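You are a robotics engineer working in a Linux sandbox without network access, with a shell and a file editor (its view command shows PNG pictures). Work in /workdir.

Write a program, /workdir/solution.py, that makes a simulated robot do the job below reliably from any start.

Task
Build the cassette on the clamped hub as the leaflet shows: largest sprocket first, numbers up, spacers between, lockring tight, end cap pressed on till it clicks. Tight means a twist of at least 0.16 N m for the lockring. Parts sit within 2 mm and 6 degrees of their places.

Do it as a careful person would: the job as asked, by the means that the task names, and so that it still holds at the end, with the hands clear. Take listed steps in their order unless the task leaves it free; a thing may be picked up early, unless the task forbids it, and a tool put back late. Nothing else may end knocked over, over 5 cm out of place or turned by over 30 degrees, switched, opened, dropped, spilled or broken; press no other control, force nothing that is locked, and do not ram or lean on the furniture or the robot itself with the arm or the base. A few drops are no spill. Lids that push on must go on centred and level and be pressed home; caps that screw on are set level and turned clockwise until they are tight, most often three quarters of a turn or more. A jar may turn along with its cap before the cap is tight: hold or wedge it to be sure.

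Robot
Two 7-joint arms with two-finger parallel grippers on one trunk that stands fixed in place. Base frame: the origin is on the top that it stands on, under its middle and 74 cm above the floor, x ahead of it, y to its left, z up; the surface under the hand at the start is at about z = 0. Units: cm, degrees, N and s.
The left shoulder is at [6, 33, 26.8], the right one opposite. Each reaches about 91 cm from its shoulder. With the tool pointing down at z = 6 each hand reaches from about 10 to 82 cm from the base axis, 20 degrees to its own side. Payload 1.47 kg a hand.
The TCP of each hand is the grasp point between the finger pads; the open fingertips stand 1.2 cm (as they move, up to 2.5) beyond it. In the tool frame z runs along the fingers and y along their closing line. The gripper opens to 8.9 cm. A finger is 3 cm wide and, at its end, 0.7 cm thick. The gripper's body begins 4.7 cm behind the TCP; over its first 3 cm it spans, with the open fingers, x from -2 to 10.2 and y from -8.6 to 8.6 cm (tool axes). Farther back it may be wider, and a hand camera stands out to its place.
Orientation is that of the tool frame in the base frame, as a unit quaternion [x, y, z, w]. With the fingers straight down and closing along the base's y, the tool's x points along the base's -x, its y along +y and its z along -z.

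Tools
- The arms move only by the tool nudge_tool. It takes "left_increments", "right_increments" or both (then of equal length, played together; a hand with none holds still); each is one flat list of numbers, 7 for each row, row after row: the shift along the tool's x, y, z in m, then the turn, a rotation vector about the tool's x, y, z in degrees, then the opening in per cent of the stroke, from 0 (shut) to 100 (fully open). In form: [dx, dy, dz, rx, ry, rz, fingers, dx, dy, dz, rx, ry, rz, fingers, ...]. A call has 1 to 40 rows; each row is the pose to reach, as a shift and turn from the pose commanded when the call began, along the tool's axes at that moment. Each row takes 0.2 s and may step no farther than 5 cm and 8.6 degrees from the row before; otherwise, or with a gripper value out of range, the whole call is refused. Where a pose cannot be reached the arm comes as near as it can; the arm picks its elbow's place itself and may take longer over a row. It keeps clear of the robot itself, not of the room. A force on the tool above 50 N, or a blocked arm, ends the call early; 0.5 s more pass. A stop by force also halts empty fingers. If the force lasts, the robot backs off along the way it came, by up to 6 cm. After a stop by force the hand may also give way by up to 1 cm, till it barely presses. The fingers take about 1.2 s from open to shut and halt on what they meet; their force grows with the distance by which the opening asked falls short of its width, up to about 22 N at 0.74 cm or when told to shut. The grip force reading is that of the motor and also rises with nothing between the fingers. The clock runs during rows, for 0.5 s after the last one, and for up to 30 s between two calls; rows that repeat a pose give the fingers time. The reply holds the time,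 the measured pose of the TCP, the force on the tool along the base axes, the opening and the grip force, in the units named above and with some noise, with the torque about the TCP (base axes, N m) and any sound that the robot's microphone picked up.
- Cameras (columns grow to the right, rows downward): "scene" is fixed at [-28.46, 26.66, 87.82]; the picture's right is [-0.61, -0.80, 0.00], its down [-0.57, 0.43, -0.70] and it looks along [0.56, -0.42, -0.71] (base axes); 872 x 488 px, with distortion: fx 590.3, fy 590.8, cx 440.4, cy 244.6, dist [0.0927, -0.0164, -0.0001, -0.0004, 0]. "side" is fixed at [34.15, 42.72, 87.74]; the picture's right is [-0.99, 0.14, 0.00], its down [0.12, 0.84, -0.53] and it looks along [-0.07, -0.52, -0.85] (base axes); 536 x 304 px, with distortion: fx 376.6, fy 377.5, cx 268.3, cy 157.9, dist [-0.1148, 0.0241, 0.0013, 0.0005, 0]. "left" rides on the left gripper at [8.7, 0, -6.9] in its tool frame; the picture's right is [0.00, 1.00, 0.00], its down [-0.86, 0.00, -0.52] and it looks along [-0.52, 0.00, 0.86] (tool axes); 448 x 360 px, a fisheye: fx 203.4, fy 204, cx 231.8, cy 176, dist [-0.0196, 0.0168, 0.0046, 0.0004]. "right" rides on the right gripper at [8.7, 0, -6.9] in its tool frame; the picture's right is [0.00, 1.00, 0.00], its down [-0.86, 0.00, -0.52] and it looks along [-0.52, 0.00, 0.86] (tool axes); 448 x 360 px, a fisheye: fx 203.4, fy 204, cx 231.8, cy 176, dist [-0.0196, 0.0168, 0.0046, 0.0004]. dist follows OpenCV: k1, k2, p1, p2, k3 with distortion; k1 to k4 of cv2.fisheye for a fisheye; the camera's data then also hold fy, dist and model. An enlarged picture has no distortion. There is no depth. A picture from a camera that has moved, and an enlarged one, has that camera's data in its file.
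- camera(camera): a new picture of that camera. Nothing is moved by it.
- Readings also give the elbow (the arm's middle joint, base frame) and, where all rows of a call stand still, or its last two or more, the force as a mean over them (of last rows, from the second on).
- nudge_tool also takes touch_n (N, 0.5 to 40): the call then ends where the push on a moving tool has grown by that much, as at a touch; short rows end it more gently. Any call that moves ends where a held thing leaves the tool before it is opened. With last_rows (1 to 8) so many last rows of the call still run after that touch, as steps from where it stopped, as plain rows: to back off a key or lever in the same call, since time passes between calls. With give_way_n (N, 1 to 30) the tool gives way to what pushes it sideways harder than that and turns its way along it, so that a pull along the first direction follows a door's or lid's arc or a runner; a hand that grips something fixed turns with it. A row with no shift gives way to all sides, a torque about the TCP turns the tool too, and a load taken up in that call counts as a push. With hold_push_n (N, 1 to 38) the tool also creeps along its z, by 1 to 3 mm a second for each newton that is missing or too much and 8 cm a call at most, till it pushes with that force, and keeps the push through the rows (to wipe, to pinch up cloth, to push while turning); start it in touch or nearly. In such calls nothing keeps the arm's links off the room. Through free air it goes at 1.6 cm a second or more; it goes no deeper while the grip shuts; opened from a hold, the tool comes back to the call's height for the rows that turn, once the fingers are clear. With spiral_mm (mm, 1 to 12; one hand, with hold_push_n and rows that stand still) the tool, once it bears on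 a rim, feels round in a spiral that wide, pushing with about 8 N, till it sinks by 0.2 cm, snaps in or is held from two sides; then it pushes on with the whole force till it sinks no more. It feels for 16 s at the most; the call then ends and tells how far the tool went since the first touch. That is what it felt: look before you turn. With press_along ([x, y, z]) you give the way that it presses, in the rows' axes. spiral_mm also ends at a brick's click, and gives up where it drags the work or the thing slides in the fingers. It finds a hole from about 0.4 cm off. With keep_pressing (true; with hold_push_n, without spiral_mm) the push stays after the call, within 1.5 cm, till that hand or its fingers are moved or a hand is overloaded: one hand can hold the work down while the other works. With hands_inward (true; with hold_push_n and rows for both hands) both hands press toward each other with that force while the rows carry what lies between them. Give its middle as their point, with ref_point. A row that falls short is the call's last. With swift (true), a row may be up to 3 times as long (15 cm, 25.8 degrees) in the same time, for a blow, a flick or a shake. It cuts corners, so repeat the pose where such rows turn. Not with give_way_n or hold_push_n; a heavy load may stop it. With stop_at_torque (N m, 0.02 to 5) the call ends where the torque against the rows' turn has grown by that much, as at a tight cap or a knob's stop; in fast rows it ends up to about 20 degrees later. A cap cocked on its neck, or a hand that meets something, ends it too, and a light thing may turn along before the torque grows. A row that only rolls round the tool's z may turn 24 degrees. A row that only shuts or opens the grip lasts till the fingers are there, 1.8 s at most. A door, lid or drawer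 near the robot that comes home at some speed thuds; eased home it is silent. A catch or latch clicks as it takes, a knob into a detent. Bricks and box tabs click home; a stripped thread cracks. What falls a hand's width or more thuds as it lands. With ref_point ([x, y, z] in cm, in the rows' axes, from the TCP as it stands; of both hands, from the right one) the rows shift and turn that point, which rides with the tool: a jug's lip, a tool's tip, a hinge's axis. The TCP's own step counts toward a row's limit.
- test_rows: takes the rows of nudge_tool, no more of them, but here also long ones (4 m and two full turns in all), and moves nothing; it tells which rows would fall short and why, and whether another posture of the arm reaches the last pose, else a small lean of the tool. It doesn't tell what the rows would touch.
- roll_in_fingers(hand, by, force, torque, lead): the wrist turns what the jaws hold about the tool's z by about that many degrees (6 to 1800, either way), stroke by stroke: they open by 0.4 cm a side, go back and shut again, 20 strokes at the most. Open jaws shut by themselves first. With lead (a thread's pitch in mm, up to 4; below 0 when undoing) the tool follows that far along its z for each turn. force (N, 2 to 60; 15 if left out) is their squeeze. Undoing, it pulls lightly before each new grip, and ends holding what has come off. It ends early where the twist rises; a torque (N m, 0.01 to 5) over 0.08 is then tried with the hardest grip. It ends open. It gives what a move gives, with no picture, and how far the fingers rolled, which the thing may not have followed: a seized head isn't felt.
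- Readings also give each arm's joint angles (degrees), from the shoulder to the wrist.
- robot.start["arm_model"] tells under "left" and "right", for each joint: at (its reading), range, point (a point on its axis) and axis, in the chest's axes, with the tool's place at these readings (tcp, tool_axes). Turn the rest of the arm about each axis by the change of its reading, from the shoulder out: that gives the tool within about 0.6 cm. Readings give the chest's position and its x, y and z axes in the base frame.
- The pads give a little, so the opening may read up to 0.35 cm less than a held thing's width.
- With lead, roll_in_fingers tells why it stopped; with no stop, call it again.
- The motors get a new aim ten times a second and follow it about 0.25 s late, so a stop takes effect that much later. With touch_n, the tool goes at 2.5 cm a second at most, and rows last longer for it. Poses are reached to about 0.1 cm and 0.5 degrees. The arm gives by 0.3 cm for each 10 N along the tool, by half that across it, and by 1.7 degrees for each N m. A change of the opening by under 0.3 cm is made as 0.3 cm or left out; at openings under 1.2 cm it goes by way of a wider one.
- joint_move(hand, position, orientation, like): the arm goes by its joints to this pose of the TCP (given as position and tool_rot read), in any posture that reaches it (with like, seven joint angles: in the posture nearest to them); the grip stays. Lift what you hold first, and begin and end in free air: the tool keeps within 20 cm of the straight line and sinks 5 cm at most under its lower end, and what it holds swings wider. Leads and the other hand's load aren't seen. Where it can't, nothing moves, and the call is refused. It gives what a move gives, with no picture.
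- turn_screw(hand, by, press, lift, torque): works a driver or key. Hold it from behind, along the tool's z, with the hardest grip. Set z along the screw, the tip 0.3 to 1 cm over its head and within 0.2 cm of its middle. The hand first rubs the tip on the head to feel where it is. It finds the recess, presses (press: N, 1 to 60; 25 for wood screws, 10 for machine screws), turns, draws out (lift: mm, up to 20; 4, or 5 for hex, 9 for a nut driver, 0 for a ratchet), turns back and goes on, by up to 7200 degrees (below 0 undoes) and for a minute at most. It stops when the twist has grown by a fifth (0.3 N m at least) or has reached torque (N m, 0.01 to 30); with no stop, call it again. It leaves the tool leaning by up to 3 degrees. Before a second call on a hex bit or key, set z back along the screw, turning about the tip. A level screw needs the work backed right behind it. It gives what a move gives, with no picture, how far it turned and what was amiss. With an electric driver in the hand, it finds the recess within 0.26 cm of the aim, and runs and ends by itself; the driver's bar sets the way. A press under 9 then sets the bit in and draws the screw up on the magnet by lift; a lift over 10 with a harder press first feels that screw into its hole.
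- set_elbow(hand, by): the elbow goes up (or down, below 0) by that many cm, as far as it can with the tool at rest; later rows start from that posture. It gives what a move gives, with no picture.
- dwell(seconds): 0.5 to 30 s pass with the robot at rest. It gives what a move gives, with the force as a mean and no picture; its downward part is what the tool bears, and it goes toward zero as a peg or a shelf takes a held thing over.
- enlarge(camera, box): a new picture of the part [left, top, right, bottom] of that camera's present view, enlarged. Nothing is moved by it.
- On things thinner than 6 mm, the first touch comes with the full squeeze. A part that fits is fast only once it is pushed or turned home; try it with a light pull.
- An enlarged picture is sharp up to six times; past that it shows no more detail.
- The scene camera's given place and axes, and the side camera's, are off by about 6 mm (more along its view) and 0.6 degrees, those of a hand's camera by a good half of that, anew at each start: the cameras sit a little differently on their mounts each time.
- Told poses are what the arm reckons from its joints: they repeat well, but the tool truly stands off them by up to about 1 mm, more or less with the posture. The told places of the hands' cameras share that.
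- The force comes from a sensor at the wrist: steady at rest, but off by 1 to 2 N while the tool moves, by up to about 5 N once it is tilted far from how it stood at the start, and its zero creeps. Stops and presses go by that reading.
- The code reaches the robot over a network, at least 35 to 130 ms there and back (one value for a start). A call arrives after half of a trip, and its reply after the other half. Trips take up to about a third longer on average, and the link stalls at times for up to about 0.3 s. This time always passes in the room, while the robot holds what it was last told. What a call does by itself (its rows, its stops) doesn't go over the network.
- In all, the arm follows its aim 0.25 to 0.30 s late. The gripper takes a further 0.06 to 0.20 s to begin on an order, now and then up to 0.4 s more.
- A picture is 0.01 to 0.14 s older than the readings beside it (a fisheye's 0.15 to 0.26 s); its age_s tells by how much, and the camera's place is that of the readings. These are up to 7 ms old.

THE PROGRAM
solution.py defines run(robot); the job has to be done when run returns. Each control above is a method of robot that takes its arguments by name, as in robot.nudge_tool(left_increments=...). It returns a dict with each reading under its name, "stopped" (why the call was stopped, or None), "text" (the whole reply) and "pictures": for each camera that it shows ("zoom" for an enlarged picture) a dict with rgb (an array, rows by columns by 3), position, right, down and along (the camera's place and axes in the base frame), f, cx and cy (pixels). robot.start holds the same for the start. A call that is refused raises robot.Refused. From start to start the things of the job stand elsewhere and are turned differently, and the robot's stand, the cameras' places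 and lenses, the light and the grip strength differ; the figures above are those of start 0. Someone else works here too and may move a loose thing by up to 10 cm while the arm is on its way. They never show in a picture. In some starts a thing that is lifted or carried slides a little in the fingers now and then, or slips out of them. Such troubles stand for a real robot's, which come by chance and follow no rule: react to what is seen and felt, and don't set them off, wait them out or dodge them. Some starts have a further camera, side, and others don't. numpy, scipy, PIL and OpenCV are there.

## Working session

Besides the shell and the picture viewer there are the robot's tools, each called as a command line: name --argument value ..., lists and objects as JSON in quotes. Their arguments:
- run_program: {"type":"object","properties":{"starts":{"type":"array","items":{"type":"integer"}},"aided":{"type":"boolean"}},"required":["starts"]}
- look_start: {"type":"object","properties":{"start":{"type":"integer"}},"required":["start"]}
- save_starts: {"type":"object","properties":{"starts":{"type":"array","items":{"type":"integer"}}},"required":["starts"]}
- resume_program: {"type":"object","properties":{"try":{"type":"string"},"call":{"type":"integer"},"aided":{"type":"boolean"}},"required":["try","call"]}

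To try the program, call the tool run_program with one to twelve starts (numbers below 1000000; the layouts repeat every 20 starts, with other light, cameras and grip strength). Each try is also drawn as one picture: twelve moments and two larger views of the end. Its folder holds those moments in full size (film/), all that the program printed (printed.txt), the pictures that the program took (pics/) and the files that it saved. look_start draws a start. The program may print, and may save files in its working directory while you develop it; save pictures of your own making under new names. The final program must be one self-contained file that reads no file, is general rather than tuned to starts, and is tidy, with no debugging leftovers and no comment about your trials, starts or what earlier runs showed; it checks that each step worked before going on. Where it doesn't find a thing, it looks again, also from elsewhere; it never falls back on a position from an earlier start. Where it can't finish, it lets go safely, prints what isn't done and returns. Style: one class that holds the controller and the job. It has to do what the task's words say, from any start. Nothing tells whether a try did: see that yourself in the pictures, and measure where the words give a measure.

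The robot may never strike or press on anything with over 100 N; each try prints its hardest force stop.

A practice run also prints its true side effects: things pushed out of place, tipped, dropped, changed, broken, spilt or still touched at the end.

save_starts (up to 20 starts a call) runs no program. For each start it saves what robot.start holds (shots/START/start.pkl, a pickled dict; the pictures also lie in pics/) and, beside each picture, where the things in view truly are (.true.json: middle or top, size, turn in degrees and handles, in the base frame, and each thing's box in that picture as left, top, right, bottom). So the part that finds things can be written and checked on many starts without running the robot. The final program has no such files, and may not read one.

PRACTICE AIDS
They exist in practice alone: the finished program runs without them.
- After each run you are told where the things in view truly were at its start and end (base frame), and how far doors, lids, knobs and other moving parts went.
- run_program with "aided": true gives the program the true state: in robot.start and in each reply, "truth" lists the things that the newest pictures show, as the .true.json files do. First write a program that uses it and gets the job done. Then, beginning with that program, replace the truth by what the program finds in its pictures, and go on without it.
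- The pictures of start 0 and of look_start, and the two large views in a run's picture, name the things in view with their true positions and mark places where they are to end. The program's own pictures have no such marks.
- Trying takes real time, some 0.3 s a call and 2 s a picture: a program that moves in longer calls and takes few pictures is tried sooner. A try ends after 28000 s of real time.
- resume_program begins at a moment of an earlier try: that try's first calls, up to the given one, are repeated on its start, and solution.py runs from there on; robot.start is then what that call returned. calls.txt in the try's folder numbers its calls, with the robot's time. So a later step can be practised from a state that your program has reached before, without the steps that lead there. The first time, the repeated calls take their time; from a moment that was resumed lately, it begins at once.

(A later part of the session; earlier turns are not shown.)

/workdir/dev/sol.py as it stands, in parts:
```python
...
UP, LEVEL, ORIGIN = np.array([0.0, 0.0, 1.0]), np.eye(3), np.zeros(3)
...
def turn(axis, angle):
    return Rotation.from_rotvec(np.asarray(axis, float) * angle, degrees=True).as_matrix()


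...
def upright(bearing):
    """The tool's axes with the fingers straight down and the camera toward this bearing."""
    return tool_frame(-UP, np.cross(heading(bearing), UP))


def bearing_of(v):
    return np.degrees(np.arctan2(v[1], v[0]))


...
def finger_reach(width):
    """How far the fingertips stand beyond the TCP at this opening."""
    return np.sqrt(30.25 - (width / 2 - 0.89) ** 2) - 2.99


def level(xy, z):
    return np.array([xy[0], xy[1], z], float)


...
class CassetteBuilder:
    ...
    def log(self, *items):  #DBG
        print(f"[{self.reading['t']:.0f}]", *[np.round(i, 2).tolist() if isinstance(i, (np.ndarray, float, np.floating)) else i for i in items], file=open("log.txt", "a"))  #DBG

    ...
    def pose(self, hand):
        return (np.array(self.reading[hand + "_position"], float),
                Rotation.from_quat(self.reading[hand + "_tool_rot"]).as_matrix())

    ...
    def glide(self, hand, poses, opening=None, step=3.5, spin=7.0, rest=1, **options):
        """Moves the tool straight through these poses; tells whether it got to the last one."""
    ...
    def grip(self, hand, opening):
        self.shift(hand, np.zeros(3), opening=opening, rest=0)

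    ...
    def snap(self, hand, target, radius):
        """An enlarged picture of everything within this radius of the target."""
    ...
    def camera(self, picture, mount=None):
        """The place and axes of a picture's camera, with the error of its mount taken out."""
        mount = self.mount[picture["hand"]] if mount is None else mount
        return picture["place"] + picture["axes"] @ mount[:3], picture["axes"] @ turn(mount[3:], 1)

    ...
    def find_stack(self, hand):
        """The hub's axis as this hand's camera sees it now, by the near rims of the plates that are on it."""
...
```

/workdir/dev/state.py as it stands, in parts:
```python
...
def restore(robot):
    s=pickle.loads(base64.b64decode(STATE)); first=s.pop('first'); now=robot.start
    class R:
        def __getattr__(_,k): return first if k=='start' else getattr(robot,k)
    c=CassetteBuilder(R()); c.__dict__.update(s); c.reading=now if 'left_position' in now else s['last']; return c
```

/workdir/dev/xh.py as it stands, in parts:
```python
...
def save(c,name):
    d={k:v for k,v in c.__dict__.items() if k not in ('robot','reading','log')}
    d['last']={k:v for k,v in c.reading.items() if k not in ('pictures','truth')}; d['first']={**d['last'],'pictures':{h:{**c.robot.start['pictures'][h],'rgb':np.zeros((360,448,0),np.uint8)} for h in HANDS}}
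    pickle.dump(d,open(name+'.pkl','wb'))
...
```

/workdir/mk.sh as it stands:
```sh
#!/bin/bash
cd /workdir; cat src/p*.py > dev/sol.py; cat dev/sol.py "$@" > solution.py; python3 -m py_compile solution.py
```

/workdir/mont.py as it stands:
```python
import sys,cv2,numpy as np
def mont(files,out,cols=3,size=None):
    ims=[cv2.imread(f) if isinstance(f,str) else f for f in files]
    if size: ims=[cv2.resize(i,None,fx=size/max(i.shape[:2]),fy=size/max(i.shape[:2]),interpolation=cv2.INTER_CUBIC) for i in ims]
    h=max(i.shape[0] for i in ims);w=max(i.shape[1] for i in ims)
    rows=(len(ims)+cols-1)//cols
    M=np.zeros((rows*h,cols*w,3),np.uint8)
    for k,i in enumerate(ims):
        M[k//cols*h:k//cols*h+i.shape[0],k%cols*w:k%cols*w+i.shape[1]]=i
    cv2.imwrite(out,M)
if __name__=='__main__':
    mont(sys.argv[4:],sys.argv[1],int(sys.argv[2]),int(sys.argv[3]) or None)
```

```bash
cd /workdir; cat src/p9_plate.py src/pa_ring.py; cat dev/x5.py; cat dev/off.py emb.sh lg.sh
```

```text
    # ------------------------------------------------------------------ plates

    @staticmethod
    def bite(k):
        """How far from a plate's middle the TCP holds it: deep, but clear of the hub if the plate is fed that way."""
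        return finger_reach(0) + (0.6 if k >= FIRST_SMALL else max(2.3, PLATES[k][1] - 3.2))

    def pick_track(self, k, lean, flip):
        middle, face = self.racked[k]
        along = turn(face, lean) @ -UP
        axes = tool_frame(along, flip * face)
        grasp, clear = middle - along * self.bite(k), middle - along * (PLATES[k][1] + finger_reach(0) + 1.5)
        return [(clear - along * 4, axes), (clear, axes), (grasp, axes), (grasp + UP * 2.5, axes),
                (grasp + UP * 2.5 - along * 5.5, axes)]

    def feed_pose(self, hand, k, bearing, flip, z):
        """The pose that holds a plate over the hub, numbers up, from this side."""
        along = turn(np.cross(heading(bearing), UP), FEED_TILT) @ -heading(bearing)
        normal = unit(UP - along * along[2])
        return level(self.axis[hand], z) - along * self.bite(k), tool_frame(along, flip * normal)

    def feed_track(self, hand, k, bearing, flip):
        high, low = (self.feed_pose(hand, k, bearing, flip, z) for z in ((22, 21) if k >= FIRST_SMALL else (20, 13.4)))
        return [high, low, (low[0] - low[1][:, 2] * 6, low[1])]

    def choose_holds(self, k):
        """Leans and flips for pinching a plate, and for each hand the cost and bearing of feeding it that way."""
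        holds = [(lean, flip) for lean in range(-50, 51, 10) for flip in (1, -1)]
        extra, bearings = {}, {}
        for hand, side in zip(HANDS, (1, -1)):
            feeds = side * np.arange(50, 101, 10)
            costs = {flip: self.costs(hand, [self.feed_track(hand, k, b, flip) for b in feeds], 1) for flip in (1, -1)}
            table = np.array([costs[flip] + 2 * abs(lean) for lean, flip in holds])
            if 0 < k < FIRST_SMALL:
                table += [1000 * (np.abs(wrap(feeds - lean - self.phase + 20, SPLINE_PITCH)) > 5) for lean, _ in holds]
            extra[hand], bearings[hand] = table.min(1), feeds[table.argmin(1)]
        return holds, extra, bearings

    def reslot(self, k):
        """Takes a small sprocket that is too near an arm's column by its rim and stands it two slots farther off."""
        middle, face = self.racked[k]
        across, tracks = rim_width(k), []
        for lean in range(25, 51, 5):
            along, low = (turn(np.cross(face, UP), lean) @ v for v in (-UP, -face))
            grasp = middle + along * (0.75 - finger_reach(across)) - low * 0.7
            way = [grasp - along * 8, grasp - along * 5, grasp, grasp + UP * 2.5, grasp + UP * 2.5 - face * 2 * SLOT_PITCH]
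            tracks += [[(p, tool_frame(along, flip * np.cross(UP, face))) for p in way] for flip in (1, -1)]
        hand, n = self.send(tracks, across + 1.2, dict.fromkeys(HANDS, 0))
        track = tracks[n]
        self.glide(hand, track[1:2], rest=0)
        self.snap(hand, middle, 9)  #DBG
        self.glide(hand, track[2:3], touch_n=5)
        self.grip(hand, 0)
        start, axes = self.pose(hand)
        self.glide(hand, track[3:], step=1.5)
        self.snap(hand, middle - face * 9, 9)  #DBG
        for aside in (0, 0.12, -0.12, 0.24, -0.24):
            goal = start + face * (aside - 2 * SLOT_PITCH)
            self.glide(hand, [(goal + UP * 2.2, axes), (goal, axes)], step=0.5, touch_n=4)
            if self.pose(hand)[0][2] < goal[2] + 0.9:
                break
        self.grip(hand, across + 1.2)
        self.shift(hand, -7 * axes[:, 2])
        self.racked[k] = middle + goal - start, face
        self.snap(hand, self.racked[k][0], 9)  #DBG

    def take_plate(self, k):
        """Pinches a plate and draws it out of its slot; gives the hand, its way to the hub and the plate's axes."""
        holds, extra, bearings = self.choose_holds(k)
        hand, n = self.send([self.pick_track(k, *hold) for hold in holds], 1.6, extra)
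        track, flip, bearing = self.pick_track(k, *holds[n]), holds[n][1], bearings[hand][n]
        self.log('hold', k, hand, holds[n], bearing)  #DBG
        self.glide(hand, track[1:2], rest=0)
        self.glide(hand, track[2:3], touch_n=6)
        self.grip(hand, 0)
        face = self.racked.pop(k)[1]
        if not self.glide(hand, track[3:], step=1.5):
            raise RuntimeError("slipped")
        rim = heading(np.arange(0, 360, 30))[:, [0, 2, 1]] * (PLATES[k][1] - 1) + [0, 0, self.bite(k)]
        self.load[hand] = np.c_[rim, np.full(len(rim), 1.3)]
        self.go(hand, [self.feed_track(hand, k, bearing, flip)])
        if self.width(hand) < 0.07:
            raise RuntimeError("slipped in carry")
        return hand, np.array([0, 0, self.bite(k)]), track[2][1].T @ np.column_stack([-UP, np.cross(UP, face), face])

    def find_plate(self, picture, k, middle, axes, half, swing):
        shape = plate_edges(k, self.eye(picture, middle, axes))
        return self.locate(picture, shape, middle, axes, EITHER, half, swing, range(6))

    def find_axle(self, picture):
        shape = self.hub_model(picture, ORIGIN, flange=False)
        return self.locate(picture, shape, self.axis[picture["hand"]], LEVEL, GREY, 0.6, free=(0, 1), reach=[3])[0]

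    def mismatch(self, k, plate):
        """The turn that brings the notches of a plate with these axes over the splines."""
        return wrap(self.phase - bearing_of(plate[:, 0]), SPLINE_PITCH) if k else 0.0

    def release_plate(self, hand, k):
        self.grip(hand, 0.8)
        self.shift(hand, self.aim[hand][1][:, 2] * (self.bite(k) - PLATES[k][1] - 3.6), step=1)
        self.load[hand] = np.zeros((0, 4))

    def feed_plate(self, k, hand, offset, held):
        """Lines a pinched plate up under the other hand's camera, starts it on the splines and lets it slide."""
        viewer = OTHER[hand]
        self.shift(hand, -2.7 * UP, rest=0)
        self.look(viewer, level(self.axis[viewer], 36), self.axis[viewer])
        for z, half, swing in ((15.7, 1.2, 12), (15.3, 0.2, 2)):
            p, axes = self.pose(hand)
            picture = self.snap(viewer, p + axes @ offset, PLATES[k][1] + 0.8)
            axle = self.find_axle(picture)
            middle, plate, share = self.find_plate(picture, k, p + axes @ offset, axes @ held, half, swing)
            offset, held = (middle - p) @ axes, axes.T @ plate
            self.log('feed', k, 'plate', middle - axle, share, 'twist', self.mismatch(k, plate), 'slide', offset - [0, 0, self.bite(k)], 'n', np.degrees(plate[:2, 2]))  #DBG
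            axes = turn(UP, self.mismatch(k, plate)) @ axes
            self.glide(hand, [(level(axle, z) - axes @ offset, axes)], touch_n=4)
        if not self.glide(hand, [(level(axle, max(13.5, seat(k) + 1.2)) - axes @ offset, axes)], step=0.3, touch_n=7):
            self.log('touched at', (self.pose(hand)[0] + axes @ offset)[2])  #DBG
        self.release_plate(hand, k)
        self.shift(hand, 5 * UP, rest=0)
        return bearing_of((axes @ held)[:, 0])

    def plate_on_hub(self, viewer, k, yaw):
        """How a plate that was let go lies on the hub: its middle relative to its seat, and its axes."""
        picture = self.snap(viewer, level(self.hub, seat(k)), PLATES[k][1] + 1.2)
        axle = self.find_axle(picture)
        middle, plate, share = max((self.find_plate(picture, k, level(axle, z), turn(UP, yaw), 0.4, 6)
                                    for z in np.linspace(seat(k), 14.7, 4)), key=lambda found: found[2])
        self.log('on hub', k, middle - level(axle, seat(k)), np.degrees(plate[:2, 2]), self.mismatch(k, plate), share)  #DBG
        return middle - level(axle, seat(k)), plate

    def hub_tracks(self, hand, heights, bearings=range(0, 360, 20)):
        return [[(level(self.axis[hand], z), upright(b)) for z in heights] for b in bearings]

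    def press_home(self, hand, k, shift=ORIGIN, twist=0.0):
        """Presses a plate down with a fingertip on each side of the hub; tells whether it got to its seat."""
        self.park(OTHER[hand])
        self.grip(hand, 3.9)
        reach, top = finger_reach(3.9), seat(k) + PLATE_THICK / 2
        tracks = self.hub_tracks(hand, (22, 18.5, top + reach - 0.3))
        track = tracks[self.go(hand, tracks)]
        self.glide(hand, track[1:2], rest=0)
        self.glide(hand, track[2:], step=0.4, touch_n=6)
        height = self.pose(hand)[0][2] - reach - top
        self.log('press', k, height)  #DBG
        self.glide(hand, track[:1], rest=0)
        return height < 0.15

    # ------------------------------------------------------------------ parts that are held by their rims

    def find_stack(self, hand):
        """The hub's axis as this hand's camera sees it now, by the near rims of the plates that are on it."""
        guess = level(self.axis[hand], 0)
        picture = self.snap(hand, level(guess, 11.5), 7.5)
        eye, rims = self.eye(picture, guess), []
        for k, yaw in self.stacked.items():
            rim = rim_shape(k) @ turn(UP, yaw).T + UP * (seat(k) + PLATE_THICK / 2)
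            rim = rim[unit(rim.mean(1)[:, :2]) @ unit(eye[:2]) > -0.35]
            rims += [rim, rim[flanks(rim, eye)] - UP * PLATE_THICK]
        axis, _, share = self.locate(picture, np.vstack(rims), guess, LEVEL, EITHER, 0.3, reach=[3])
        self.log('stack', axis - guess, share)  #DBG
        return axis

    def spacer_in_hand(self, hand, guess):
        p, axes = self.pose(hand)
        middle = p + axes @ guess
        picture = self.snap(hand, middle, 3.2)
        shape = spacer_edges(self.eye(picture, middle))
        middle, ring, share = self.locate(picture, shape, middle, LEVEL, GREY, 1.0, free=range(5), reach=(25, 10, 4))
        self.log('ring', (middle - p) @ axes, np.degrees(ring[:2, 2]), share)  #DBG
        return (middle - p) @ axes

    def fit_spacer(self, k):
        reach, heights = finger_reach(2 * SPACER_RADIUS), (22, 17, 13.3)
        options = []
        for hand in HANDS:
            tracks = [[(level(top, z), upright(b)) for z in (12, 8, 4)] for top in self.spacers for b in range(0, 360, 30)]
            costs = self.costs(hand, tracks, 5.2)
            options.append((costs.min() + self.costs(hand, self.hub_tracks(hand, heights), 5).min(), hand, costs.argmin() // 12))
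        _, hand, n = min(options)
        top = level(self.spacers.pop(n), PEG_TOP)
        self.park(OTHER[hand])
        self.grip(hand, 5.2)
        tracks = [[(level(top, z), upright(b)) for z in (12, 8, 4)] for b in range(0, 360, 30)]
        track = tracks[self.go(hand, tracks)]
        axes = track[0][1]
        self.glide(hand, track[1:2])
        picture = self.snap(hand, top, 3.6)
        rim = silhouette(circle(ORIGIN, SPACER_RADIUS), 0.2, self.eye(picture, top))
        top, _, share = self.locate(picture, rim, top, LEVEL, GREY, 1.2, reach=(12, 4))
        self.log('peg', top, share)  #DBG
        self.glide(hand, [(top + UP * 3.2, axes), (top + UP * (reach - 1.1), axes)], touch_n=4)
        self.grip(hand, 0)
        if not self.shift(hand, UP * 5, step=1):
            raise RuntimeError("spacer slipped")
        self.load[hand] = np.array([[0, 0, 1.4, 2.3]])
        tracks = self.hub_tracks(hand, heights)
        axes = tracks[self.go(hand, tracks)][0][1]
        if self.width(hand) < 3:
            raise RuntimeError("spacer slipped in carry")
        self.shift(hand, -2.5 * UP)
        offset = self.spacer_in_hand(hand, np.array([0, 0, reach - 1.0]))
        axis = self.find_stack(hand)
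        face = seat(k) + PLATE_THICK / 2
        self.glide(hand, [(level(axis, 15.2) - axes @ offset, axes)], rest=0)
        self.glide(hand, [(level(axis - axes @ offset, face + reach - 0.3), axes)], step=0.3, touch_n=7)
        self.log('spacer tips', self.pose(hand)[0][2] - reach - face, self.reading[hand + '_ft_force'])  #DBG
        self.grip(hand, 5.0)
        self.load[hand] = np.zeros((0, 4))
        self.glide(hand, [(level(self.aim[hand][0], 22), axes)])

    def hand_over(self, k, giver, offset, held):
        """The other hand takes a pinched sprocket by its rim and sets it on the splines."""
        hand = OTHER[giver]
        teeth, radius = PLATES[k]
        across = 2 * radius * np.cos(np.pi / teeth)
        self.shift(giver, -UP, rest=0)
        p, axes = self.pose(giver)
        middle, plate = p + axes @ offset, axes @ held

        def track():
            away = plate.T @ self.pose(giver)[1][:, 2]
            gap = plate @ heading(bearing_of(away) + 90 - wrap(bearing_of(away), 360 / teeth))
            tool = tool_frame(-plate[:, 2], gap)
            return [(middle + plate[:, 2] * (finger_reach(across) + z), tool) for z in (5, 1.5, -0.35)]

        self.grip(hand, min(STROKE, across + 1.6))
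        self.load[giver] = np.zeros((0, 4))
        self.go(hand, [track()])
        for n, half, swing in ((1, 1.2, 12), (2, 0.2, 2)):
            picture = self.snap(hand, middle, radius + 1.2)
            middle, plate, share = self.find_plate(picture, k, middle, plate, half, swing)
            self.log('offered', k, 'slide', (middle - p) @ axes - offset, share)  #DBG
            self.glide(hand, track()[n:n + 1], touch_n=5)
        self.grip(hand, 0)
        p, axes = self.pose(hand)
        offset, held = (middle - p) @ axes, axes.T @ plate
        self.release_plate(giver, k)
        self.park(giver)
        for z, half, swing in ((17.0, 0.4, 6), (15.2, 0.2, 2)):
            p, axes = self.pose(hand)
            picture = self.snap(hand, p + axes @ offset, radius + 0.8)
            middle, plate, share = self.find_plate(picture, k, p + axes @ offset, axes @ held, half, swing)
            offset, held = (middle - p) @ axes, axes.T @ plate
            self.log('held', k, offset, np.degrees(held[:2, 2]), share, self.width(hand))  #DBG
            axis = self.find_stack(hand)
            yaw = bearing_of(plate[:, 0]) + self.mismatch(k, plate)
            axes = turn(UP, yaw) @ held.T
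            self.glide(hand, [(level(axis, z) - axes @ offset, axes)], touch_n=5)
        self.glide(hand, [(level(axis, seat(k) - 0.3) - axes @ offset, axes)], step=0.2, touch_n=7)
        self.log('small at', (self.pose(hand)[0] + axes @ offset)[2] - axis[2] - seat(k), self.reading[hand + '_ft_force'])  #DBG
        self.grip(hand, min(STROKE, across + 0.9))
        self.glide(hand, [(level(self.aim[hand][0], 22), axes)])
        self.look(hand, level(self.axis[hand], 36), self.axis[hand])
        return yaw

    def fit_plate(self, k):
        hand, offset, held = self.take_plate(k)
        yaw = (self.hand_over if k >= FIRST_SMALL else self.feed_plate)(k, hand, offset, held)
        off, plate = self.plate_on_hub(OTHER[hand], k, yaw)
        self.stacked[k] = bearing_of(plate[:, 0])
        if abs(off[2]) > 0.2 or plate[2, 2] < np.cos(np.radians(2.5)):
            if not self.press_home(OTHER[hand], k):
                raise RuntimeError("does not go home")
def layout(robot):
    T=[t for t in robot.start['truth'] if 'spacer' in t['name'] or 'tooth' in t['name']]
    return min(TRUE,key=lambda s:sum(min(np.linalg.norm(np.array(t['centre'])-c) for c in TRUE[s]['all']) for t in T))
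def run(robot):
    s=layout(robot); c=prep(robot,s); c.log('layout',s)
    c.park('right'); c.look('left',level(c.hub,42),c.hub); c.spacers=c.pegged_spacers(c.snap('left',c.hub,30),c.hub,25)
    for t in TRUE[s]['sp']:
        if min(np.linalg.norm(np.array(t)-x) for x in c.spacers)>2: c.spacers.append(np.array(t))
    c.log('spacers',len(c.spacers))
    try:
        for k in range(10):
            c.fit_plate(k); c.shift('left',ORIGIN); save(c,f'plate{k}')
            if 0<k<9: c.fit_spacer(k); save(c,f'spacer{k}')
            T=truth(c)
    except RuntimeError as e:
        c.log('FAIL',k,e); print('FAIL',k,e); c.robot.dwell(seconds=1); c.log(c.robot.camera(camera='scene')['truth'])
import sys,glob,json,pickle,time,os; sys.path.insert(0,'/workdir/dev'); sys.path.insert(0,'/workdir'); os.chdir('/workdir')
os.system('cat src/p*.py > dev/sol.py')
from sol import *
from true import TRUE
from mont import mont
np.set_printoptions(precision=2,suppress=True,linewidth=200)
class Fake:
    class Refused(Exception): pass
    def __init__(s,n): s.start=pickle.load(open(f'shots/{n%20}/start.pkl','rb'))
def ctl(n=0):
    c=CassetteBuilder(Fake(n)); c.log=lambda *a: print(*[np.round(i,2) if isinstance(i,(float,np.ndarray)) else i for i in a]); return c
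def pic(f,hand='left'):
    j=json.load(open(f[:-4]+'.json')); j['rgb']=cv2.imread(f)[:,:,::-1].copy(); p=CassetteBuilder.develop(hand,j); p['rgb']=j['rgb']; p['file']=f; return p
def files(d): return sorted(glob.glob(f'runs/{d}/pics/*_zoom.png'))
def draw(c,p,shapes,k=2,col=(0,255,0)):
    im=cv2.resize(p['rgb'][:,:,::-1],None,fx=k,fy=k,interpolation=cv2.INTER_CUBIC)
    for s in shapes:
        for a,b in (c.project(p,s)+.5)*k-.5:
            if np.isfinite([a,b]).all() and np.abs([a,b]).max()<1e4:
                a,b=a*.75+b*.25,a*.25+b*.75; cv2.line(im,tuple(int(v*16) for v in a),tuple(int(v*16) for v in b),col,1,cv2.LINE_AA,4)
    return im
def state(run,name):
    s=pickle.load(open(f'runs/{run}/{name}.pkl','rb')); c=ctl(0); c.robot.start=s.pop('first'); c.__dict__.update(s); c.reading=s['last']; return c
def why(c,hand,track,width,n=150):
    for m,(p,ax) in enumerate(track):
        q=c.rng.uniform([-120, -70, -120, 40, -170, 0, -170], [120, 90, 120, 170, 170, 150, 170],(n,7))
        q,ok=c.inverse(hand,p,ax,q,50); q=q[ok]
        q=q[np.minimum(q - JOINT_RANGE[:, 0], JOINT_RANGE[:, 1] - q).min(1)>13] if len(q) else q
        if not len(q): print('  ',m,'no ik'); continue
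        g=c.clearance(hand,q,width,m>0,REST); b=g.argmax(); ce,r,link=c.balls(hand,q[b],width); k=(link>=2)&((link<8)|(m==0))
        bx=[]
        for middle,axes,half in c.boxes:
            out=np.abs((ce[0,k]-middle)@axes)-half; bx.append((np.linalg.norm(np.maximum(out,0),axis=1)+np.minimum(out.max(1),0)-r[k]).min())
        print('  ',m,len(q),g[b].round(1),q[b].round(),'col',drum_gap(ce[:,link>=3],r[link>=3],COLUMNS).round(1),'drums',drum_gap(ce[:,k],r[k],c.drums()).round(1),'box',np.round(bx,1))
#!/bin/bash
# emb.sh run name -> dev/state.py, prints the call number
python3 - "$@" <<'P'
import sys,pickle,base64
d,n=sys.argv[1:3]; b=open(f'runs/{d}/{n}.pkl','rb').read(); s=pickle.loads(b)
open('dev/state.py','w').write(f"\nimport base64,pickle\nSTATE={base64.b64encode(b)!r}\ndef restore(robot):\n    s=pickle.loads(base64.b64decode(STATE)); first=s.pop('first'); now=robot.start\n    class R:\n        def __getattr__(_,k): return first if k=='start' else getattr(robot,k)\n    c=CassetteBuilder(R()); c.__dict__.update(s); c.reading=now if 'left_position' in now else s['last']; return c\n")
L=[l.split() for l in open(f'runs/{d}/calls.txt')]
print([l for l in L if abs(float(l[1])-s['last']['t'])<.16])
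P
#!/bin/bash
# compact log of a run: lg.sh dir [from-regex] [lines]
sed -n "/${2:-.}/,\$p" runs/$1/log.txt | grep -v '] jm' | awk '!/glide/ || /stopped|sound|reach/' | sed -E "s/np.float64//g; s/, \[[0-9.]+, [0-9.]+, 0\.[23]\]\)/)/g; s/stopped in row ([0-9]+) .*/STOP\1/; s/sprocket //g" | cut -c1-${4:-210} | head -${3:-70}
```

resume_program --try "027_start0" --call 569 --aided true

```text
start 0: the program ran to its end; ended at 828 s after 31 calls; force stops 0; side effects: none; picture: runs/028_start0/film.png
truly, at the start (base frame, cm): spoke guard middle [35.2, -34.0, 7.7], turned -90.0 degrees; shiny thirty-two-tooth sprocket middle [37.6, 15.8, 7.3], turned -90.0 degrees; sprocket spacer middle [12.4, 4.3, 2.7], turned -90.0 degrees; shiny twenty-eight-tooth sprocket middle [30.3, -34.0, 6.5], turned -90.0 degrees; sprocket spacer middle [11.9, -20.6, 2.7], turned -93.0 degrees; shiny twenty-five-tooth sprocket middle [27.9, 15.8, 5.9], turned -90.0 degrees; sprocket spacer middle [18.8, 4.2, 2.7], turned -90.0 degrees; shiny twenty-two-tooth sprocket middle [32.7, 15.8, 5.3], turned -90.0 degrees; sprocket spacer middle [18.3, -20.9, 2.7], turned -93.0 degrees; shiny twenty-tooth sprocket middle [20.6, -34.0, 4.9], turned -90.0 degrees; sprocket spacer middle [25.2, 4.2, 2.7], turned -90.0 degrees; shiny eighteen-tooth sprocket middle [23.1, 15.7, 4.5], turned -90.0 degrees; sprocket spacer middle [24.7, -21.2, 2.7], turned -93.0 degrees; shiny sixteen-tooth sprocket middle [25.4, -34.0, 4.1], turned -90.0 degrees; sprocket spacer middle [31.6, 4.2, 2.7], turned -90.0 degrees; shiny fourteen-tooth sprocket middle [18.2, 15.7, 3.7], turned -90.0 degrees
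truly, at the end (base frame, cm): spoke guard middle [25.8, -9.0, 10.4], turned -54.0 degrees; shiny thirty-two-tooth sprocket middle [25.8, -9.0, 10.9], turned -10.0 degrees; shiny twenty-eight-tooth sprocket middle [25.8, -9.0, 11.3], turned -50.0 degrees; shiny twenty-five-tooth sprocket middle [25.8, -9.0, 11.8], turned -10.0 degrees; shiny twenty-two-tooth sprocket middle [25.8, -9.0, 12.2], turned -10.0 degrees; sprocket spacer middle [25.8, -9.0, 14.1], turned -83.0 degrees; shiny twenty-tooth sprocket middle [25.8, -9.0, 12.6], turned -10.0 degrees; shiny eighteen-tooth sprocket middle [25.8, -9.0, 13.0], turned -170.0 degrees; shiny sixteen-tooth sprocket middle [25.8, -9.0, 13.4], turned -50.0 degrees; shiny fourteen-tooth sprocket middle [25.8, -9.0, 13.9], turned -130.0 degrees; shiny twelve-tooth sprocket middle [25.8, -9.0, 14.3], turned -50.0 degrees; lockring middle [25.8, -9.0, 15.2], turned -125.0 degrees; axle end cap middle [17.1, -8.1, 1.0], turned -85.0 degrees; peg board middle [21.5, -21.0, 1.5], turned -93.0 degrees; peg board middle [22.0, 4.2, 1.5], turned -90.0 degrees; leaflet middle [51.7, -9.0, 13.3], turned -87.0 degrees
```

```bash
cd /workdir; cut -c1-400 runs/028_start0/log.txt | grep -v '] jm'; ls runs/028_start0/pics | tail -12; python3 mont.py v/a.png 3 420 $(ls runs/028_start0/pics/*zoom.png | tail -7); ./emb.sh 028_start0 ringset
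```

```text
[800] {'name': 'lockring', 'centre': [14.2, -2.7, 0.7], 'size': [3.8, 3.8, 1.4], 'yaw': -111.0, 'tilt': 0, 'foot_top_z': [0.0, 1.4]}
[800] {'name': 'axle end cap', 'centre': [17.1, -8.1, 1.0], 'size': [1.9, 1.9, 2.0], 'yaw': -85.0, 'tilt': 0, 'foot_top_z': [0.0, 2.0]}
[800] {'name': 'lockring', 'centre': [14.2, -2.7, 0.7], 'size': [3.8, 3.8, 1.4], 'yaw': -111.0, 'tilt': 0, 'foot_top_z': [0.0, 1.4]}
[800] {'name': 'axle end cap', 'centre': [17.1, -8.1, 1.0], 'size': [1.9, 1.9, 2.0], 'yaw': -85.0, 'tilt': 0, 'foot_top_z': [0.0, 2.0]}
[800] send {'left': 116, 'right': 116}
[802] glide right [25.14, -12.78, 25.6] err [0.0, -0.01, 0.0] 0.0 w 5.51 F [-1.7, -0.3, -0.2]  []
[807] glide right [14.2, -2.7, 10.95] err [0.01, -0.03, -0.05] 0.12 w 5.51 F [-0.8, -0.4, -0.6]  []
[807] lean 0 right
[808] glide right [14.2, -2.7, 7.95] err [-0.02, 0.01, 0.0] 0.19 w 5.51 F [-0.8, -0.7, -0.8]  []
[811] glide right [14.2, -2.7, 2.95] err [-0.05, -0.02, 0.02] 0.19 w 5.51 F [-0.6, -0.5, -0.7]  []
[813] glide right [14.2, -2.7, 2.95] err [-0.05, -0.02, 0.02] 0.19 w 3.82 F [-0.7, -0.4, -0.4]  []
[815] glide right [14.2, -2.7, 7.95] err [0.0, 0.0, 0.0] 0.19 w 3.82 F [-0.7, -0.3, -1.2]  []
[818] glide right [25.73, -8.97, 22.02] err [0.0, 0.01, 0.01] 0.2 w 3.74 F [-0.7, -0.3, -0.9]  []
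[819] glide right [25.73, -8.97, 20.02] err [-0.03, -0.04, 0.0] 0.2 w 3.74 F [-0.7, -0.4, -0.9]  []
[819] stack [-0.05, -0.05, 0.04] 0.38
[820] glide right [25.68, -9.01, 18.22] err [0.03, 0.0, -0.02] 0.2 w 3.74 F [-0.7, -0.3, -1.0]  []
[822] glide right [25.68, -9.01, 16.22] err [0.01, 0.03, 1.27] 0.14 w 3.71 F [-0.2, -0.1, -0.3] stopped in row 5 (right hand): the force on the tool changed by as muc []
[822] ring middle at [25.74, -8.98, 15.47]
[824] glide right [25.69, -8.98, 17.49] err [0.0, 0.0, -0.01] 0.0 w 5.15 F [-0.7, -0.4, -0.8]  []
[825] glide right [25.69, -8.98, 23.49] err [0.02, -0.02, 0.05] 0.11 w 5.15 F [-0.8, -0.3, -0.9]  []
[827] glide right [25.78, -8.97, 22.0] err [-0.01, 0.03, 0.0] 0.32 w 5.15 F [-0.8, -0.4, -0.5]  []
[828] glide right [25.78, -8.97, 19.0] err [-0.02, -0.01, 0.05] 0.32 w 5.15 F [-0.9, -0.4, -0.8]  []
647_zoom.json
647_zoom.png
648_zoom.json
648_zoom.png
650_zoom.json
650_zoom.png
652_zoom.json
652_zoom.png
654_zoom.json
654_zoom.png
660_zoom.json
660_zoom.png
[['599', '827.7', 's', 'nudge_tool'], ['600', '827.8', 's', 'enlarge']]
```

View /workdir/v/a.png

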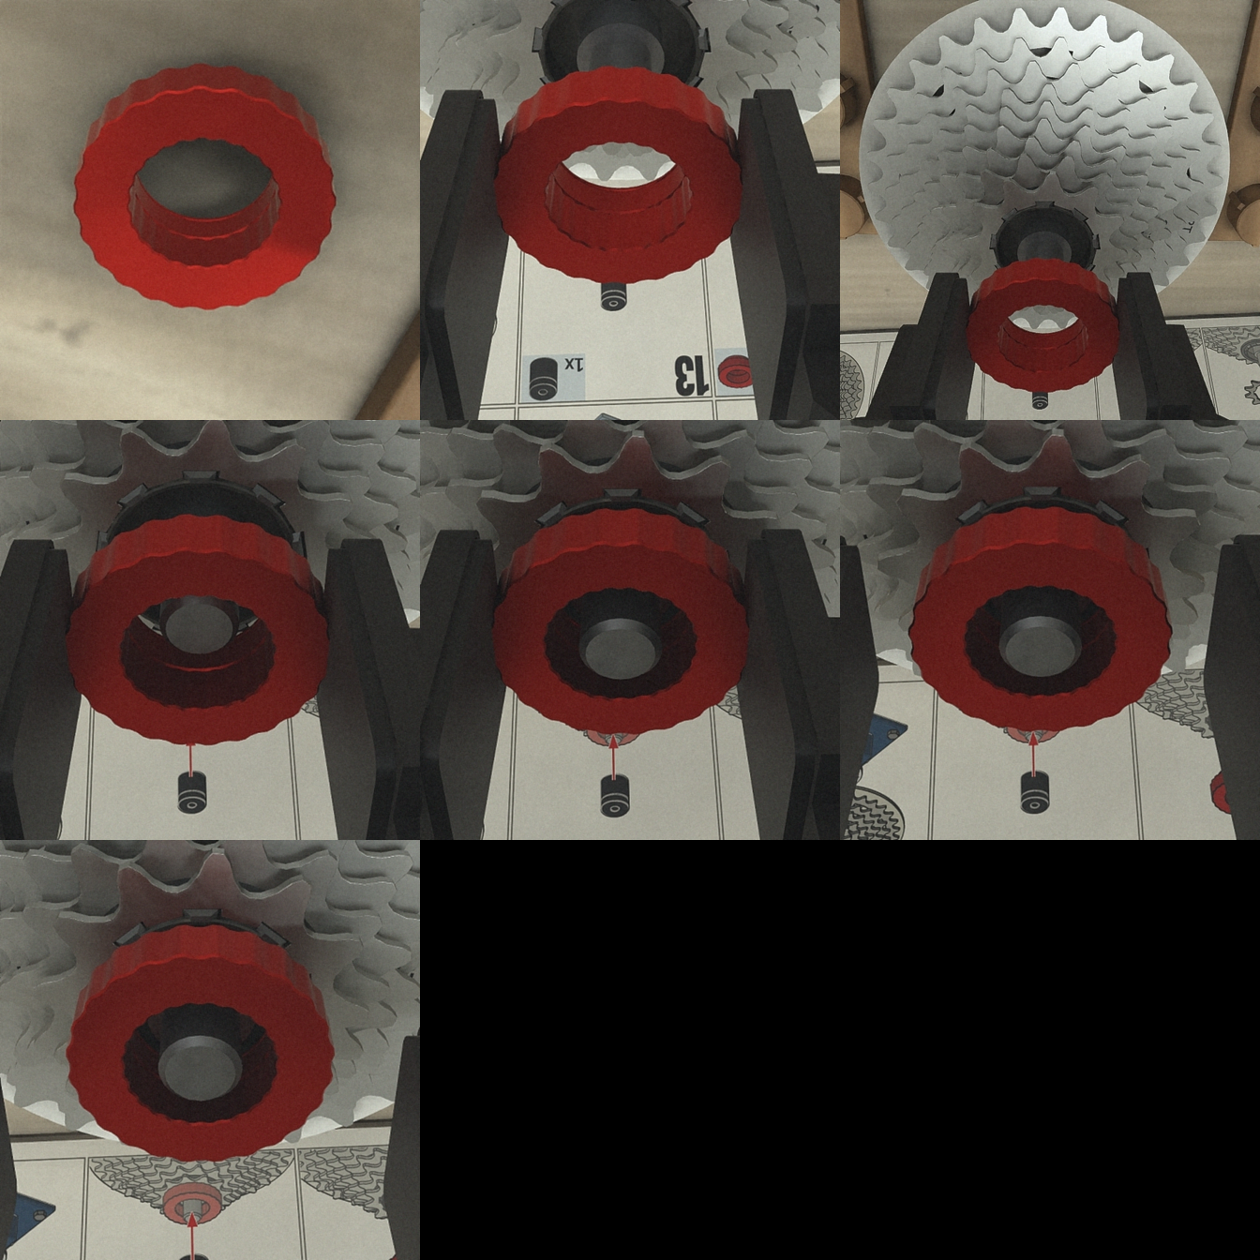

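```bash
cd /workdir; cat > dev/x7.py <<'E'
def tr(c):
    for t in c.robot.camera(camera='right')['truth']:
        if 'lock' in t['name'] or 'cap' in t['name'] or 'twelve' in t['name']: c.log(t)
def run(robot):
    c=restore(robot); hand=c.hand
    p,ax=c.aim[hand]; axis=c.find_stack(hand)
    c.glide(hand,[(level(axis,15.15+finger_reach(3.8)),ax)],touch_n=5); tr(c)
    for n in range(4):
        r=robot.roll_in_fingers(hand=hand,by=720,lead=1.0,torque=0.25,force=15); c.reading=r
        c.log(r['text']); c.log([k for k in r]); tr(c); c.snap(hand,level(c.axis[hand],15),3.2)
        c.aim[hand]=c.pose(hand); save(c,f'roll{n}')
        if 'twist' in r['text'] or 'torque' in r['text'].split('moment')[0]: break
E
./mk.sh dev/xh.py dev/state.py dev/x7.py
```

```text
(no output)
```

resume_program --try "028_start0" --call 600 --aided true

```text
start 0: the program ran to its end; ended at 989 s after 12 calls; force stops 0; side effects: none; picture: runs/029_start0/film.png
truly, at the start (base frame, cm): spoke guard middle [35.2, -34.0, 7.7], turned -90.0 degrees; shiny thirty-two-tooth sprocket middle [37.6, 15.8, 7.3], turned -90.0 degrees; sprocket spacer middle [12.4, 4.3, 2.7], turned -90.0 degrees; shiny twenty-eight-tooth sprocket middle [30.3, -34.0, 6.5], turned -90.0 degrees; sprocket spacer middle [11.9, -20.6, 2.7], turned -93.0 degrees; shiny twenty-five-tooth sprocket middle [27.9, 15.8, 5.9], turned -90.0 degrees; sprocket spacer middle [18.8, 4.2, 2.7], turned -90.0 degrees; shiny twenty-two-tooth sprocket middle [32.7, 15.8, 5.3], turned -90.0 degrees; sprocket spacer middle [18.3, -20.9, 2.7], turned -93.0 degrees; shiny twenty-tooth sprocket middle [20.6, -34.0, 4.9], turned -90.0 degrees; sprocket spacer middle [25.2, 4.2, 2.7], turned -90.0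 degrees; shiny eighteen-tooth sprocket middle [23.1, 15.7, 4.5], turned -90.0 degrees; sprocket spacer middle [24.7, -21.2, 2.7], turned -93.0 degrees; shiny sixteen-tooth sprocket middle [25.4, -34.0, 4.1], turned -90.0 degrees; sprocket spacer middle [31.6, 4.2, 2.7], turned -90.0 degrees; shiny fourteen-tooth sprocket middle [18.2, 15.7, 3.7], turned -90.0 degrees
truly, at the end (base frame, cm): spoke guard middle [25.8, -9.0, 10.4], turned -54.0 degrees; shiny thirty-two-tooth sprocket middle [25.8, -9.0, 10.9], turned -10.0 degrees; shiny twenty-eight-tooth sprocket middle [25.8, -9.0, 11.3], turned -50.0 degrees; shiny twenty-five-tooth sprocket middle [25.8, -9.0, 11.8], turned -10.0 degrees; shiny twenty-two-tooth sprocket middle [25.8, -9.0, 12.2], turned -10.0 degrees; sprocket spacer middle [25.8, -9.0, 14.1], turned -83.0 degrees; shiny twenty-tooth sprocket middle [25.8, -9.0, 12.6], turned -10.0 degrees; shiny eighteen-tooth sprocket middle [25.8, -9.0, 13.0], turned -170.0 degrees; shiny sixteen-tooth sprocket middle [25.8, -9.0, 13.4], turned -50.0 degrees; shiny fourteen-tooth sprocket middle [25.8, -9.0, 13.9], turned -130.0 degrees; shiny twelve-tooth sprocket middle [25.8, -9.0, 14.3], turned -50.0 degrees; lockring middle [25.8, -9.0, 14.6], turned -125.0 degrees; axle end cap middle [17.1, -8.1, 1.0], turned -85.0 degrees; peg board middle [21.5, -21.0, 1.5], turned -93.0 degrees; peg board middle [22.0, 4.2, 1.5], turned -90.0 degrees; leaflet middle [51.7, -9.0, 13.3], turned -87.0 degrees
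```

```bash
cd /workdir; cut -c1-600 runs/029_start0/log.txt | grep -v '] jm' | grep -v '^left'
```

```text
[828] stack [-0.11, -0.07, 0.08] 0.39
[829] glide right [25.68, -9.03, 17.57] err [-0.02, -0.03, 0.02] 0.32 w 5.18 F [-0.8, -0.2, -0.4]  []
[829] {'name': 'shiny twelve-tooth sprocket', 'centre': [25.8, -9.0, 14.3], 'size': [5.3, 5.3, 0.2], 'yaw': -50.0, 'tilt': 0, 'foot_top_z': [14.2, 14.4]}
[829] {'name': 'lockring', 'centre': [25.8, -9.0, 15.2], 'size': [3.8, 3.8, 1.4], 'yaw': -130.0, 'tilt': 0, 'foot_top_z': [14.5, 15.9]}
[829] {'name': 'axle end cap', 'centre': [17.1, -8.1, 1.0], 'size': [1.9, 1.9, 2.0], 'yaw': -85.0, 'tilt': 0, 'foot_top_z': [0.0, 2.0]}
[873] t: 873.2
right_position: [25.79, -9.0, 17.47]
right_tool_rot: [1.0, -0.003, -0.001, 0.003]
right_ft_force: [-0.5, -0.3, -0.8]
right_mean force: [-0.64, -0.27, -0.75]
right_moment: [0.03, -0.1, 0.02]
right_gripper_width: 5.69
right_gripper_force: 0.1
right_joint angles: [16.2, -32.7, 32.7, 151.5, 19.8, 58.8, 34.3]
right_elbow: [-6.41, -33.69, 53.79]
chest position: [-0.01, -0.0, 26.8]
chest axes: [[1.0, 0.0, 0.0], [0.0, 1.0, 0.0], [0.0, 0.0, 1.0]]
fingers rolled: 720.0
strokes: 5
[873] ['stopped', 'text', 't', 'left_position', 'left_tool_rot', 'left_ft_force', 'left_mean force', 'left_moment', 'left_gripper_width', 'left_gripper_force', 'left_joint angles', 'left_elbow', 'right_position', 'right_tool_rot', 'right_ft_force', 'right_mean force', 'right_moment', 'right_gripper_width', 'right_gripper_force', 'right_joint angles', 'right_elbow', 'chest position', 'chest axes', 'fingers rolled', 'strokes', 'truth', 'pictures']
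[873] {'name': 'shiny twelve-tooth sprocket', 'centre': [25.8, -9.0, 14.3], 'size': [5.3, 5.3, 0.2], 'yaw': -50.0, 'tilt': 0, 'foot_top_z': [14.2, 14.4]}
[873] {'name': 'lockring', 'centre': [25.8, -9.0, 15.0], 'size': [3.8, 3.8, 1.4], 'yaw': -130.0, 'tilt': 0, 'foot_top_z': [14.3, 15.7]}
[873] {'name': 'axle end cap', 'centre': [17.1, -8.1, 1.0], 'size': [1.9, 1.9, 2.0], 'yaw': -85.0, 'tilt': 0, 'foot_top_z': [0.0, 2.0]}
[926] t: 926.4
right_position: [25.79, -8.96, 17.19]
right_tool_rot: [1.0, -0.005, -0.001, 0.007]
right_ft_force: [-0.6, -0.1, -0.9]
right_mean force: [-0.65, -0.14, -0.8]
right_moment: [0.0, -0.1, 0.01]
right_gripper_width: 5.69
right_gripper_force: 0.0
right_joint angles: [22.1, -30.4, 27.4, 151.7, 15.5, 57.5, 38.3]
right_elbow: [-4.91, -34.79, 54.4]
chest position: [-0.01, -0.0, 26.8]
chest axes: [[1.0, 0.0, 0.0], [0.0, 1.0, 0.0], [0.0, 0.0, 1.0]]
fingers rolled: 720.0
strokes: 6
[926] ['stopped', 'text', 't', 'left_position', 'left_tool_rot', 'left_ft_force', 'left_mean force', 'left_moment', 'left_gripper_width', 'left_gripper_force', 'left_joint angles', 'left_elbow', 'right_position', 'right_tool_rot', 'right_ft_force', 'right_mean force', 'right_moment', 'right_gripper_width', 'right_gripper_force', 'right_joint angles', 'right_elbow', 'chest position', 'chest axes', 'fingers rolled', 'strokes', 'truth', 'pictures']
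[926] {'name': 'shiny twelve-tooth sprocket', 'centre': [25.8, -9.0, 14.3], 'size': [5.3, 5.3, 0.2], 'yaw': -50.0, 'tilt': 0, 'foot_top_z': [14.2, 14.4]}
[926] {'name': 'lockring', 'centre': [25.8, -9.0, 14.8], 'size': [3.8, 3.8, 1.4], 'yaw': -129.0, 'tilt': 0, 'foot_top_z': [14.1, 15.5]}
[926] {'name': 'axle end cap', 'centre': [17.1, -8.1, 1.0], 'size': [1.9, 1.9, 2.0], 'yaw': -85.0, 'tilt': 0, 'foot_top_z': [0.0, 2.0]}
[989] t: 988.6
right_position: [25.82, -8.98, 17.0]
right_tool_rot: [1.0, -0.011, -0.003, 0.008]
right_ft_force: [-0.7, -0.2, -0.6]
right_mean force: [-0.53, -0.12, -0.53]
right_moment: [0.02, -0.11, 0.02]
right_gripper_width: 5.65
right_gripper_force: 0.1
right_joint angles: [21.9, -30.1, 27.7, 151.7, 15.6, 57.3, 38.8]
right_elbow: [-4.79, -34.68, 54.5]
chest position: [-0.01, -0.0, 26.8]
chest axes: [[1.0, 0.0, 0.0], [0.0, 1.0, 0.0], [0.0, 0.0, 1.0]]
fingers rolled: 692.0
strokes: 7
stopped: the twist at the wrist rose to the torque asked for
[989] ['stopped', 'text', 't', 'left_position', 'left_tool_rot', 'left_ft_force', 'left_mean force', 'left_moment', 'left_gripper_width', 'left_gripper_force', 'left_joint angles', 'left_elbow', 'right_position', 'right_tool_rot', 'right_ft_force', 'right_mean force', 'right_moment', 'right_gripper_width', 'right_gripper_force', 'right_joint angles', 'right_elbow', 'chest position', 'chest axes', 'fingers rolled', 'strokes', 'truth', 'pictures']
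[989] {'name': 'shiny twelve-tooth sprocket', 'centre': [25.8, -9.0, 14.3], 'size': [5.3, 5.3, 0.2], 'yaw': -50.0, 'tilt': 0, 'foot_top_z': [14.2, 14.4]}
[989] {'name': 'lockring', 'centre': [25.8, -9.0, 14.6], 'size': [3.8, 3.8, 1.4], 'yaw': -125.0, 'tilt': 0, 'foot_top_z': [13.9, 15.3]}
[989] {'name': 'axle end cap', 'centre': [17.1, -8.1, 1.0], 'size': [1.9, 1.9, 2.0], 'yaw': -85.0, 'tilt': 0, 'foot_top_z': [0.0, 2.0]}
```

```bash
cd /workdir; ./emb.sh 029_start0 roll2; cat > dev/x8.py <<'E'
def tr(c):
    for t in c.robot.camera(camera='right')['truth']:
        if 'lock' in t['name'] or 'twelve' in t['name']: c.log(t)
def run(robot):
    c=restore(robot); hand=c.hand
    p,ax=c.aim[hand]; ax=upright(bearing_of(ax[:,0])); axis=c.find_stack(hand)
    c.glide(hand,[(level(axis,14.7+finger_reach(3.8)),ax)],touch_n=5); tr(c)
    c.grip(hand,0); c.log(c.reading[hand+'_moment'])
    for n in range(14):
        p,ax=c.aim[hand]; c.glide(hand,[(p,turn(UP,-1.0)@ax)],rest=3); c.log(n,c.reading[hand+'_moment'],[l for l in c.reading['text'].split('\n') if 'sound' in l or 'heard' in l or 'crack' in l])
    tr(c)
    c.grip(hand,5.2)
    for tq in (0.3,0.45,0.6,0.9):
        r=robot.roll_in_fingers(hand=hand,by=60,lead=1.0,torque=tq,force=15); c.reading=r
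        c.log(tq,r['text'].split('chest axes')[1][60:]); tr(c)
E
./mk.sh dev/xh.py dev/state.py dev/x8.py; tail -3 runs/029_start0/calls.txt
```

```text
[['610', '988.6', 's', 'roll_in_fingers'], ['611', '988.6', 's', 'camera'], ['612', '988.7', 's', 'enlarge']]
610 988.6 s roll_in_fingers
611 988.6 s camera
612 988.7 s enlarge
```

resume_program --try "029_start0" --call 612 --aided true

```text
start 0: the program ran to its end; ended at 1057 s after 28 calls; force stops 0; side effects: none; picture: runs/030_start0/film.png
truly, at the start (base frame, cm): spoke guard middle [35.2, -34.0, 7.7], turned -90.0 degrees; shiny thirty-two-tooth sprocket middle [37.6, 15.8, 7.3], turned -90.0 degrees; sprocket spacer middle [12.4, 4.3, 2.7], turned -90.0 degrees; shiny twenty-eight-tooth sprocket middle [30.3, -34.0, 6.5], turned -90.0 degrees; sprocket spacer middle [11.9, -20.6, 2.7], turned -93.0 degrees; shiny twenty-five-tooth sprocket middle [27.9, 15.8, 5.9], turned -90.0 degrees; sprocket spacer middle [18.8, 4.2, 2.7], turned -90.0 degrees; shiny twenty-two-tooth sprocket middle [32.7, 15.8, 5.3], turned -90.0 degrees; sprocket spacer middle [18.3, -20.9, 2.7], turned -93.0 degrees; shiny twenty-tooth sprocket middle [20.6, -34.0, 4.9], turned -90.0 degrees; sprocket spacer middle [25.2, 4.2, 2.7], turned -90.0 degrees; shiny eighteen-tooth sprocket middle [23.1, 15.7, 4.5], turned -90.0 degrees; sprocket spacer middle [24.7, -21.2, 2.7], turned -93.0 degrees; shiny sixteen-tooth sprocket middle [25.4, -34.0, 4.1], turned -90.0 degrees; sprocket spacer middle [31.6, 4.2, 2.7], turned -90.0 degrees; shiny fourteen-tooth sprocket middle [18.2, 15.7, 3.7], turned -90.0 degrees
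truly, at the end (base frame, cm): spoke guard middle [25.8, -9.0, 10.4], turned -54.0 degrees; shiny thirty-two-tooth sprocket middle [25.8, -9.0, 10.9], turned -10.0 degrees; shiny twenty-eight-tooth sprocket middle [25.8, -9.0, 11.3], turned -50.0 degrees; shiny twenty-five-tooth sprocket middle [25.8, -9.0, 11.8], turned -10.0 degrees; shiny twenty-two-tooth sprocket middle [25.8, -9.0, 12.2], turned -10.0 degrees; sprocket spacer middle [25.8, -9.0, 14.1], turned -83.0 degrees; shiny twenty-tooth sprocket middle [25.8, -9.0, 12.6], turned -10.0 degrees; shiny eighteen-tooth sprocket middle [25.8, -9.0, 13.0], turned -170.0 degrees; shiny sixteen-tooth sprocket middle [25.8, -9.0, 13.4], turned -50.0 degrees; shiny fourteen-tooth sprocket middle [25.8, -9.0, 13.9], turned -130.0 degrees; shiny twelve-tooth sprocket middle [25.8, -9.0, 14.3], turned -50.0 degrees; lockring middle [25.8, -9.0, 14.6], turned -130.0 degrees; axle end cap middle [17.1, -8.1, 1.0], turned -85.0 degrees; peg board middle [21.5, -21.0, 1.5], turned -93.0 degrees; peg board middle [22.0, 4.2, 1.5], turned -90.0 degrees; leaflet middle [51.7, -9.0, 13.3], turned -87.0 degrees
```

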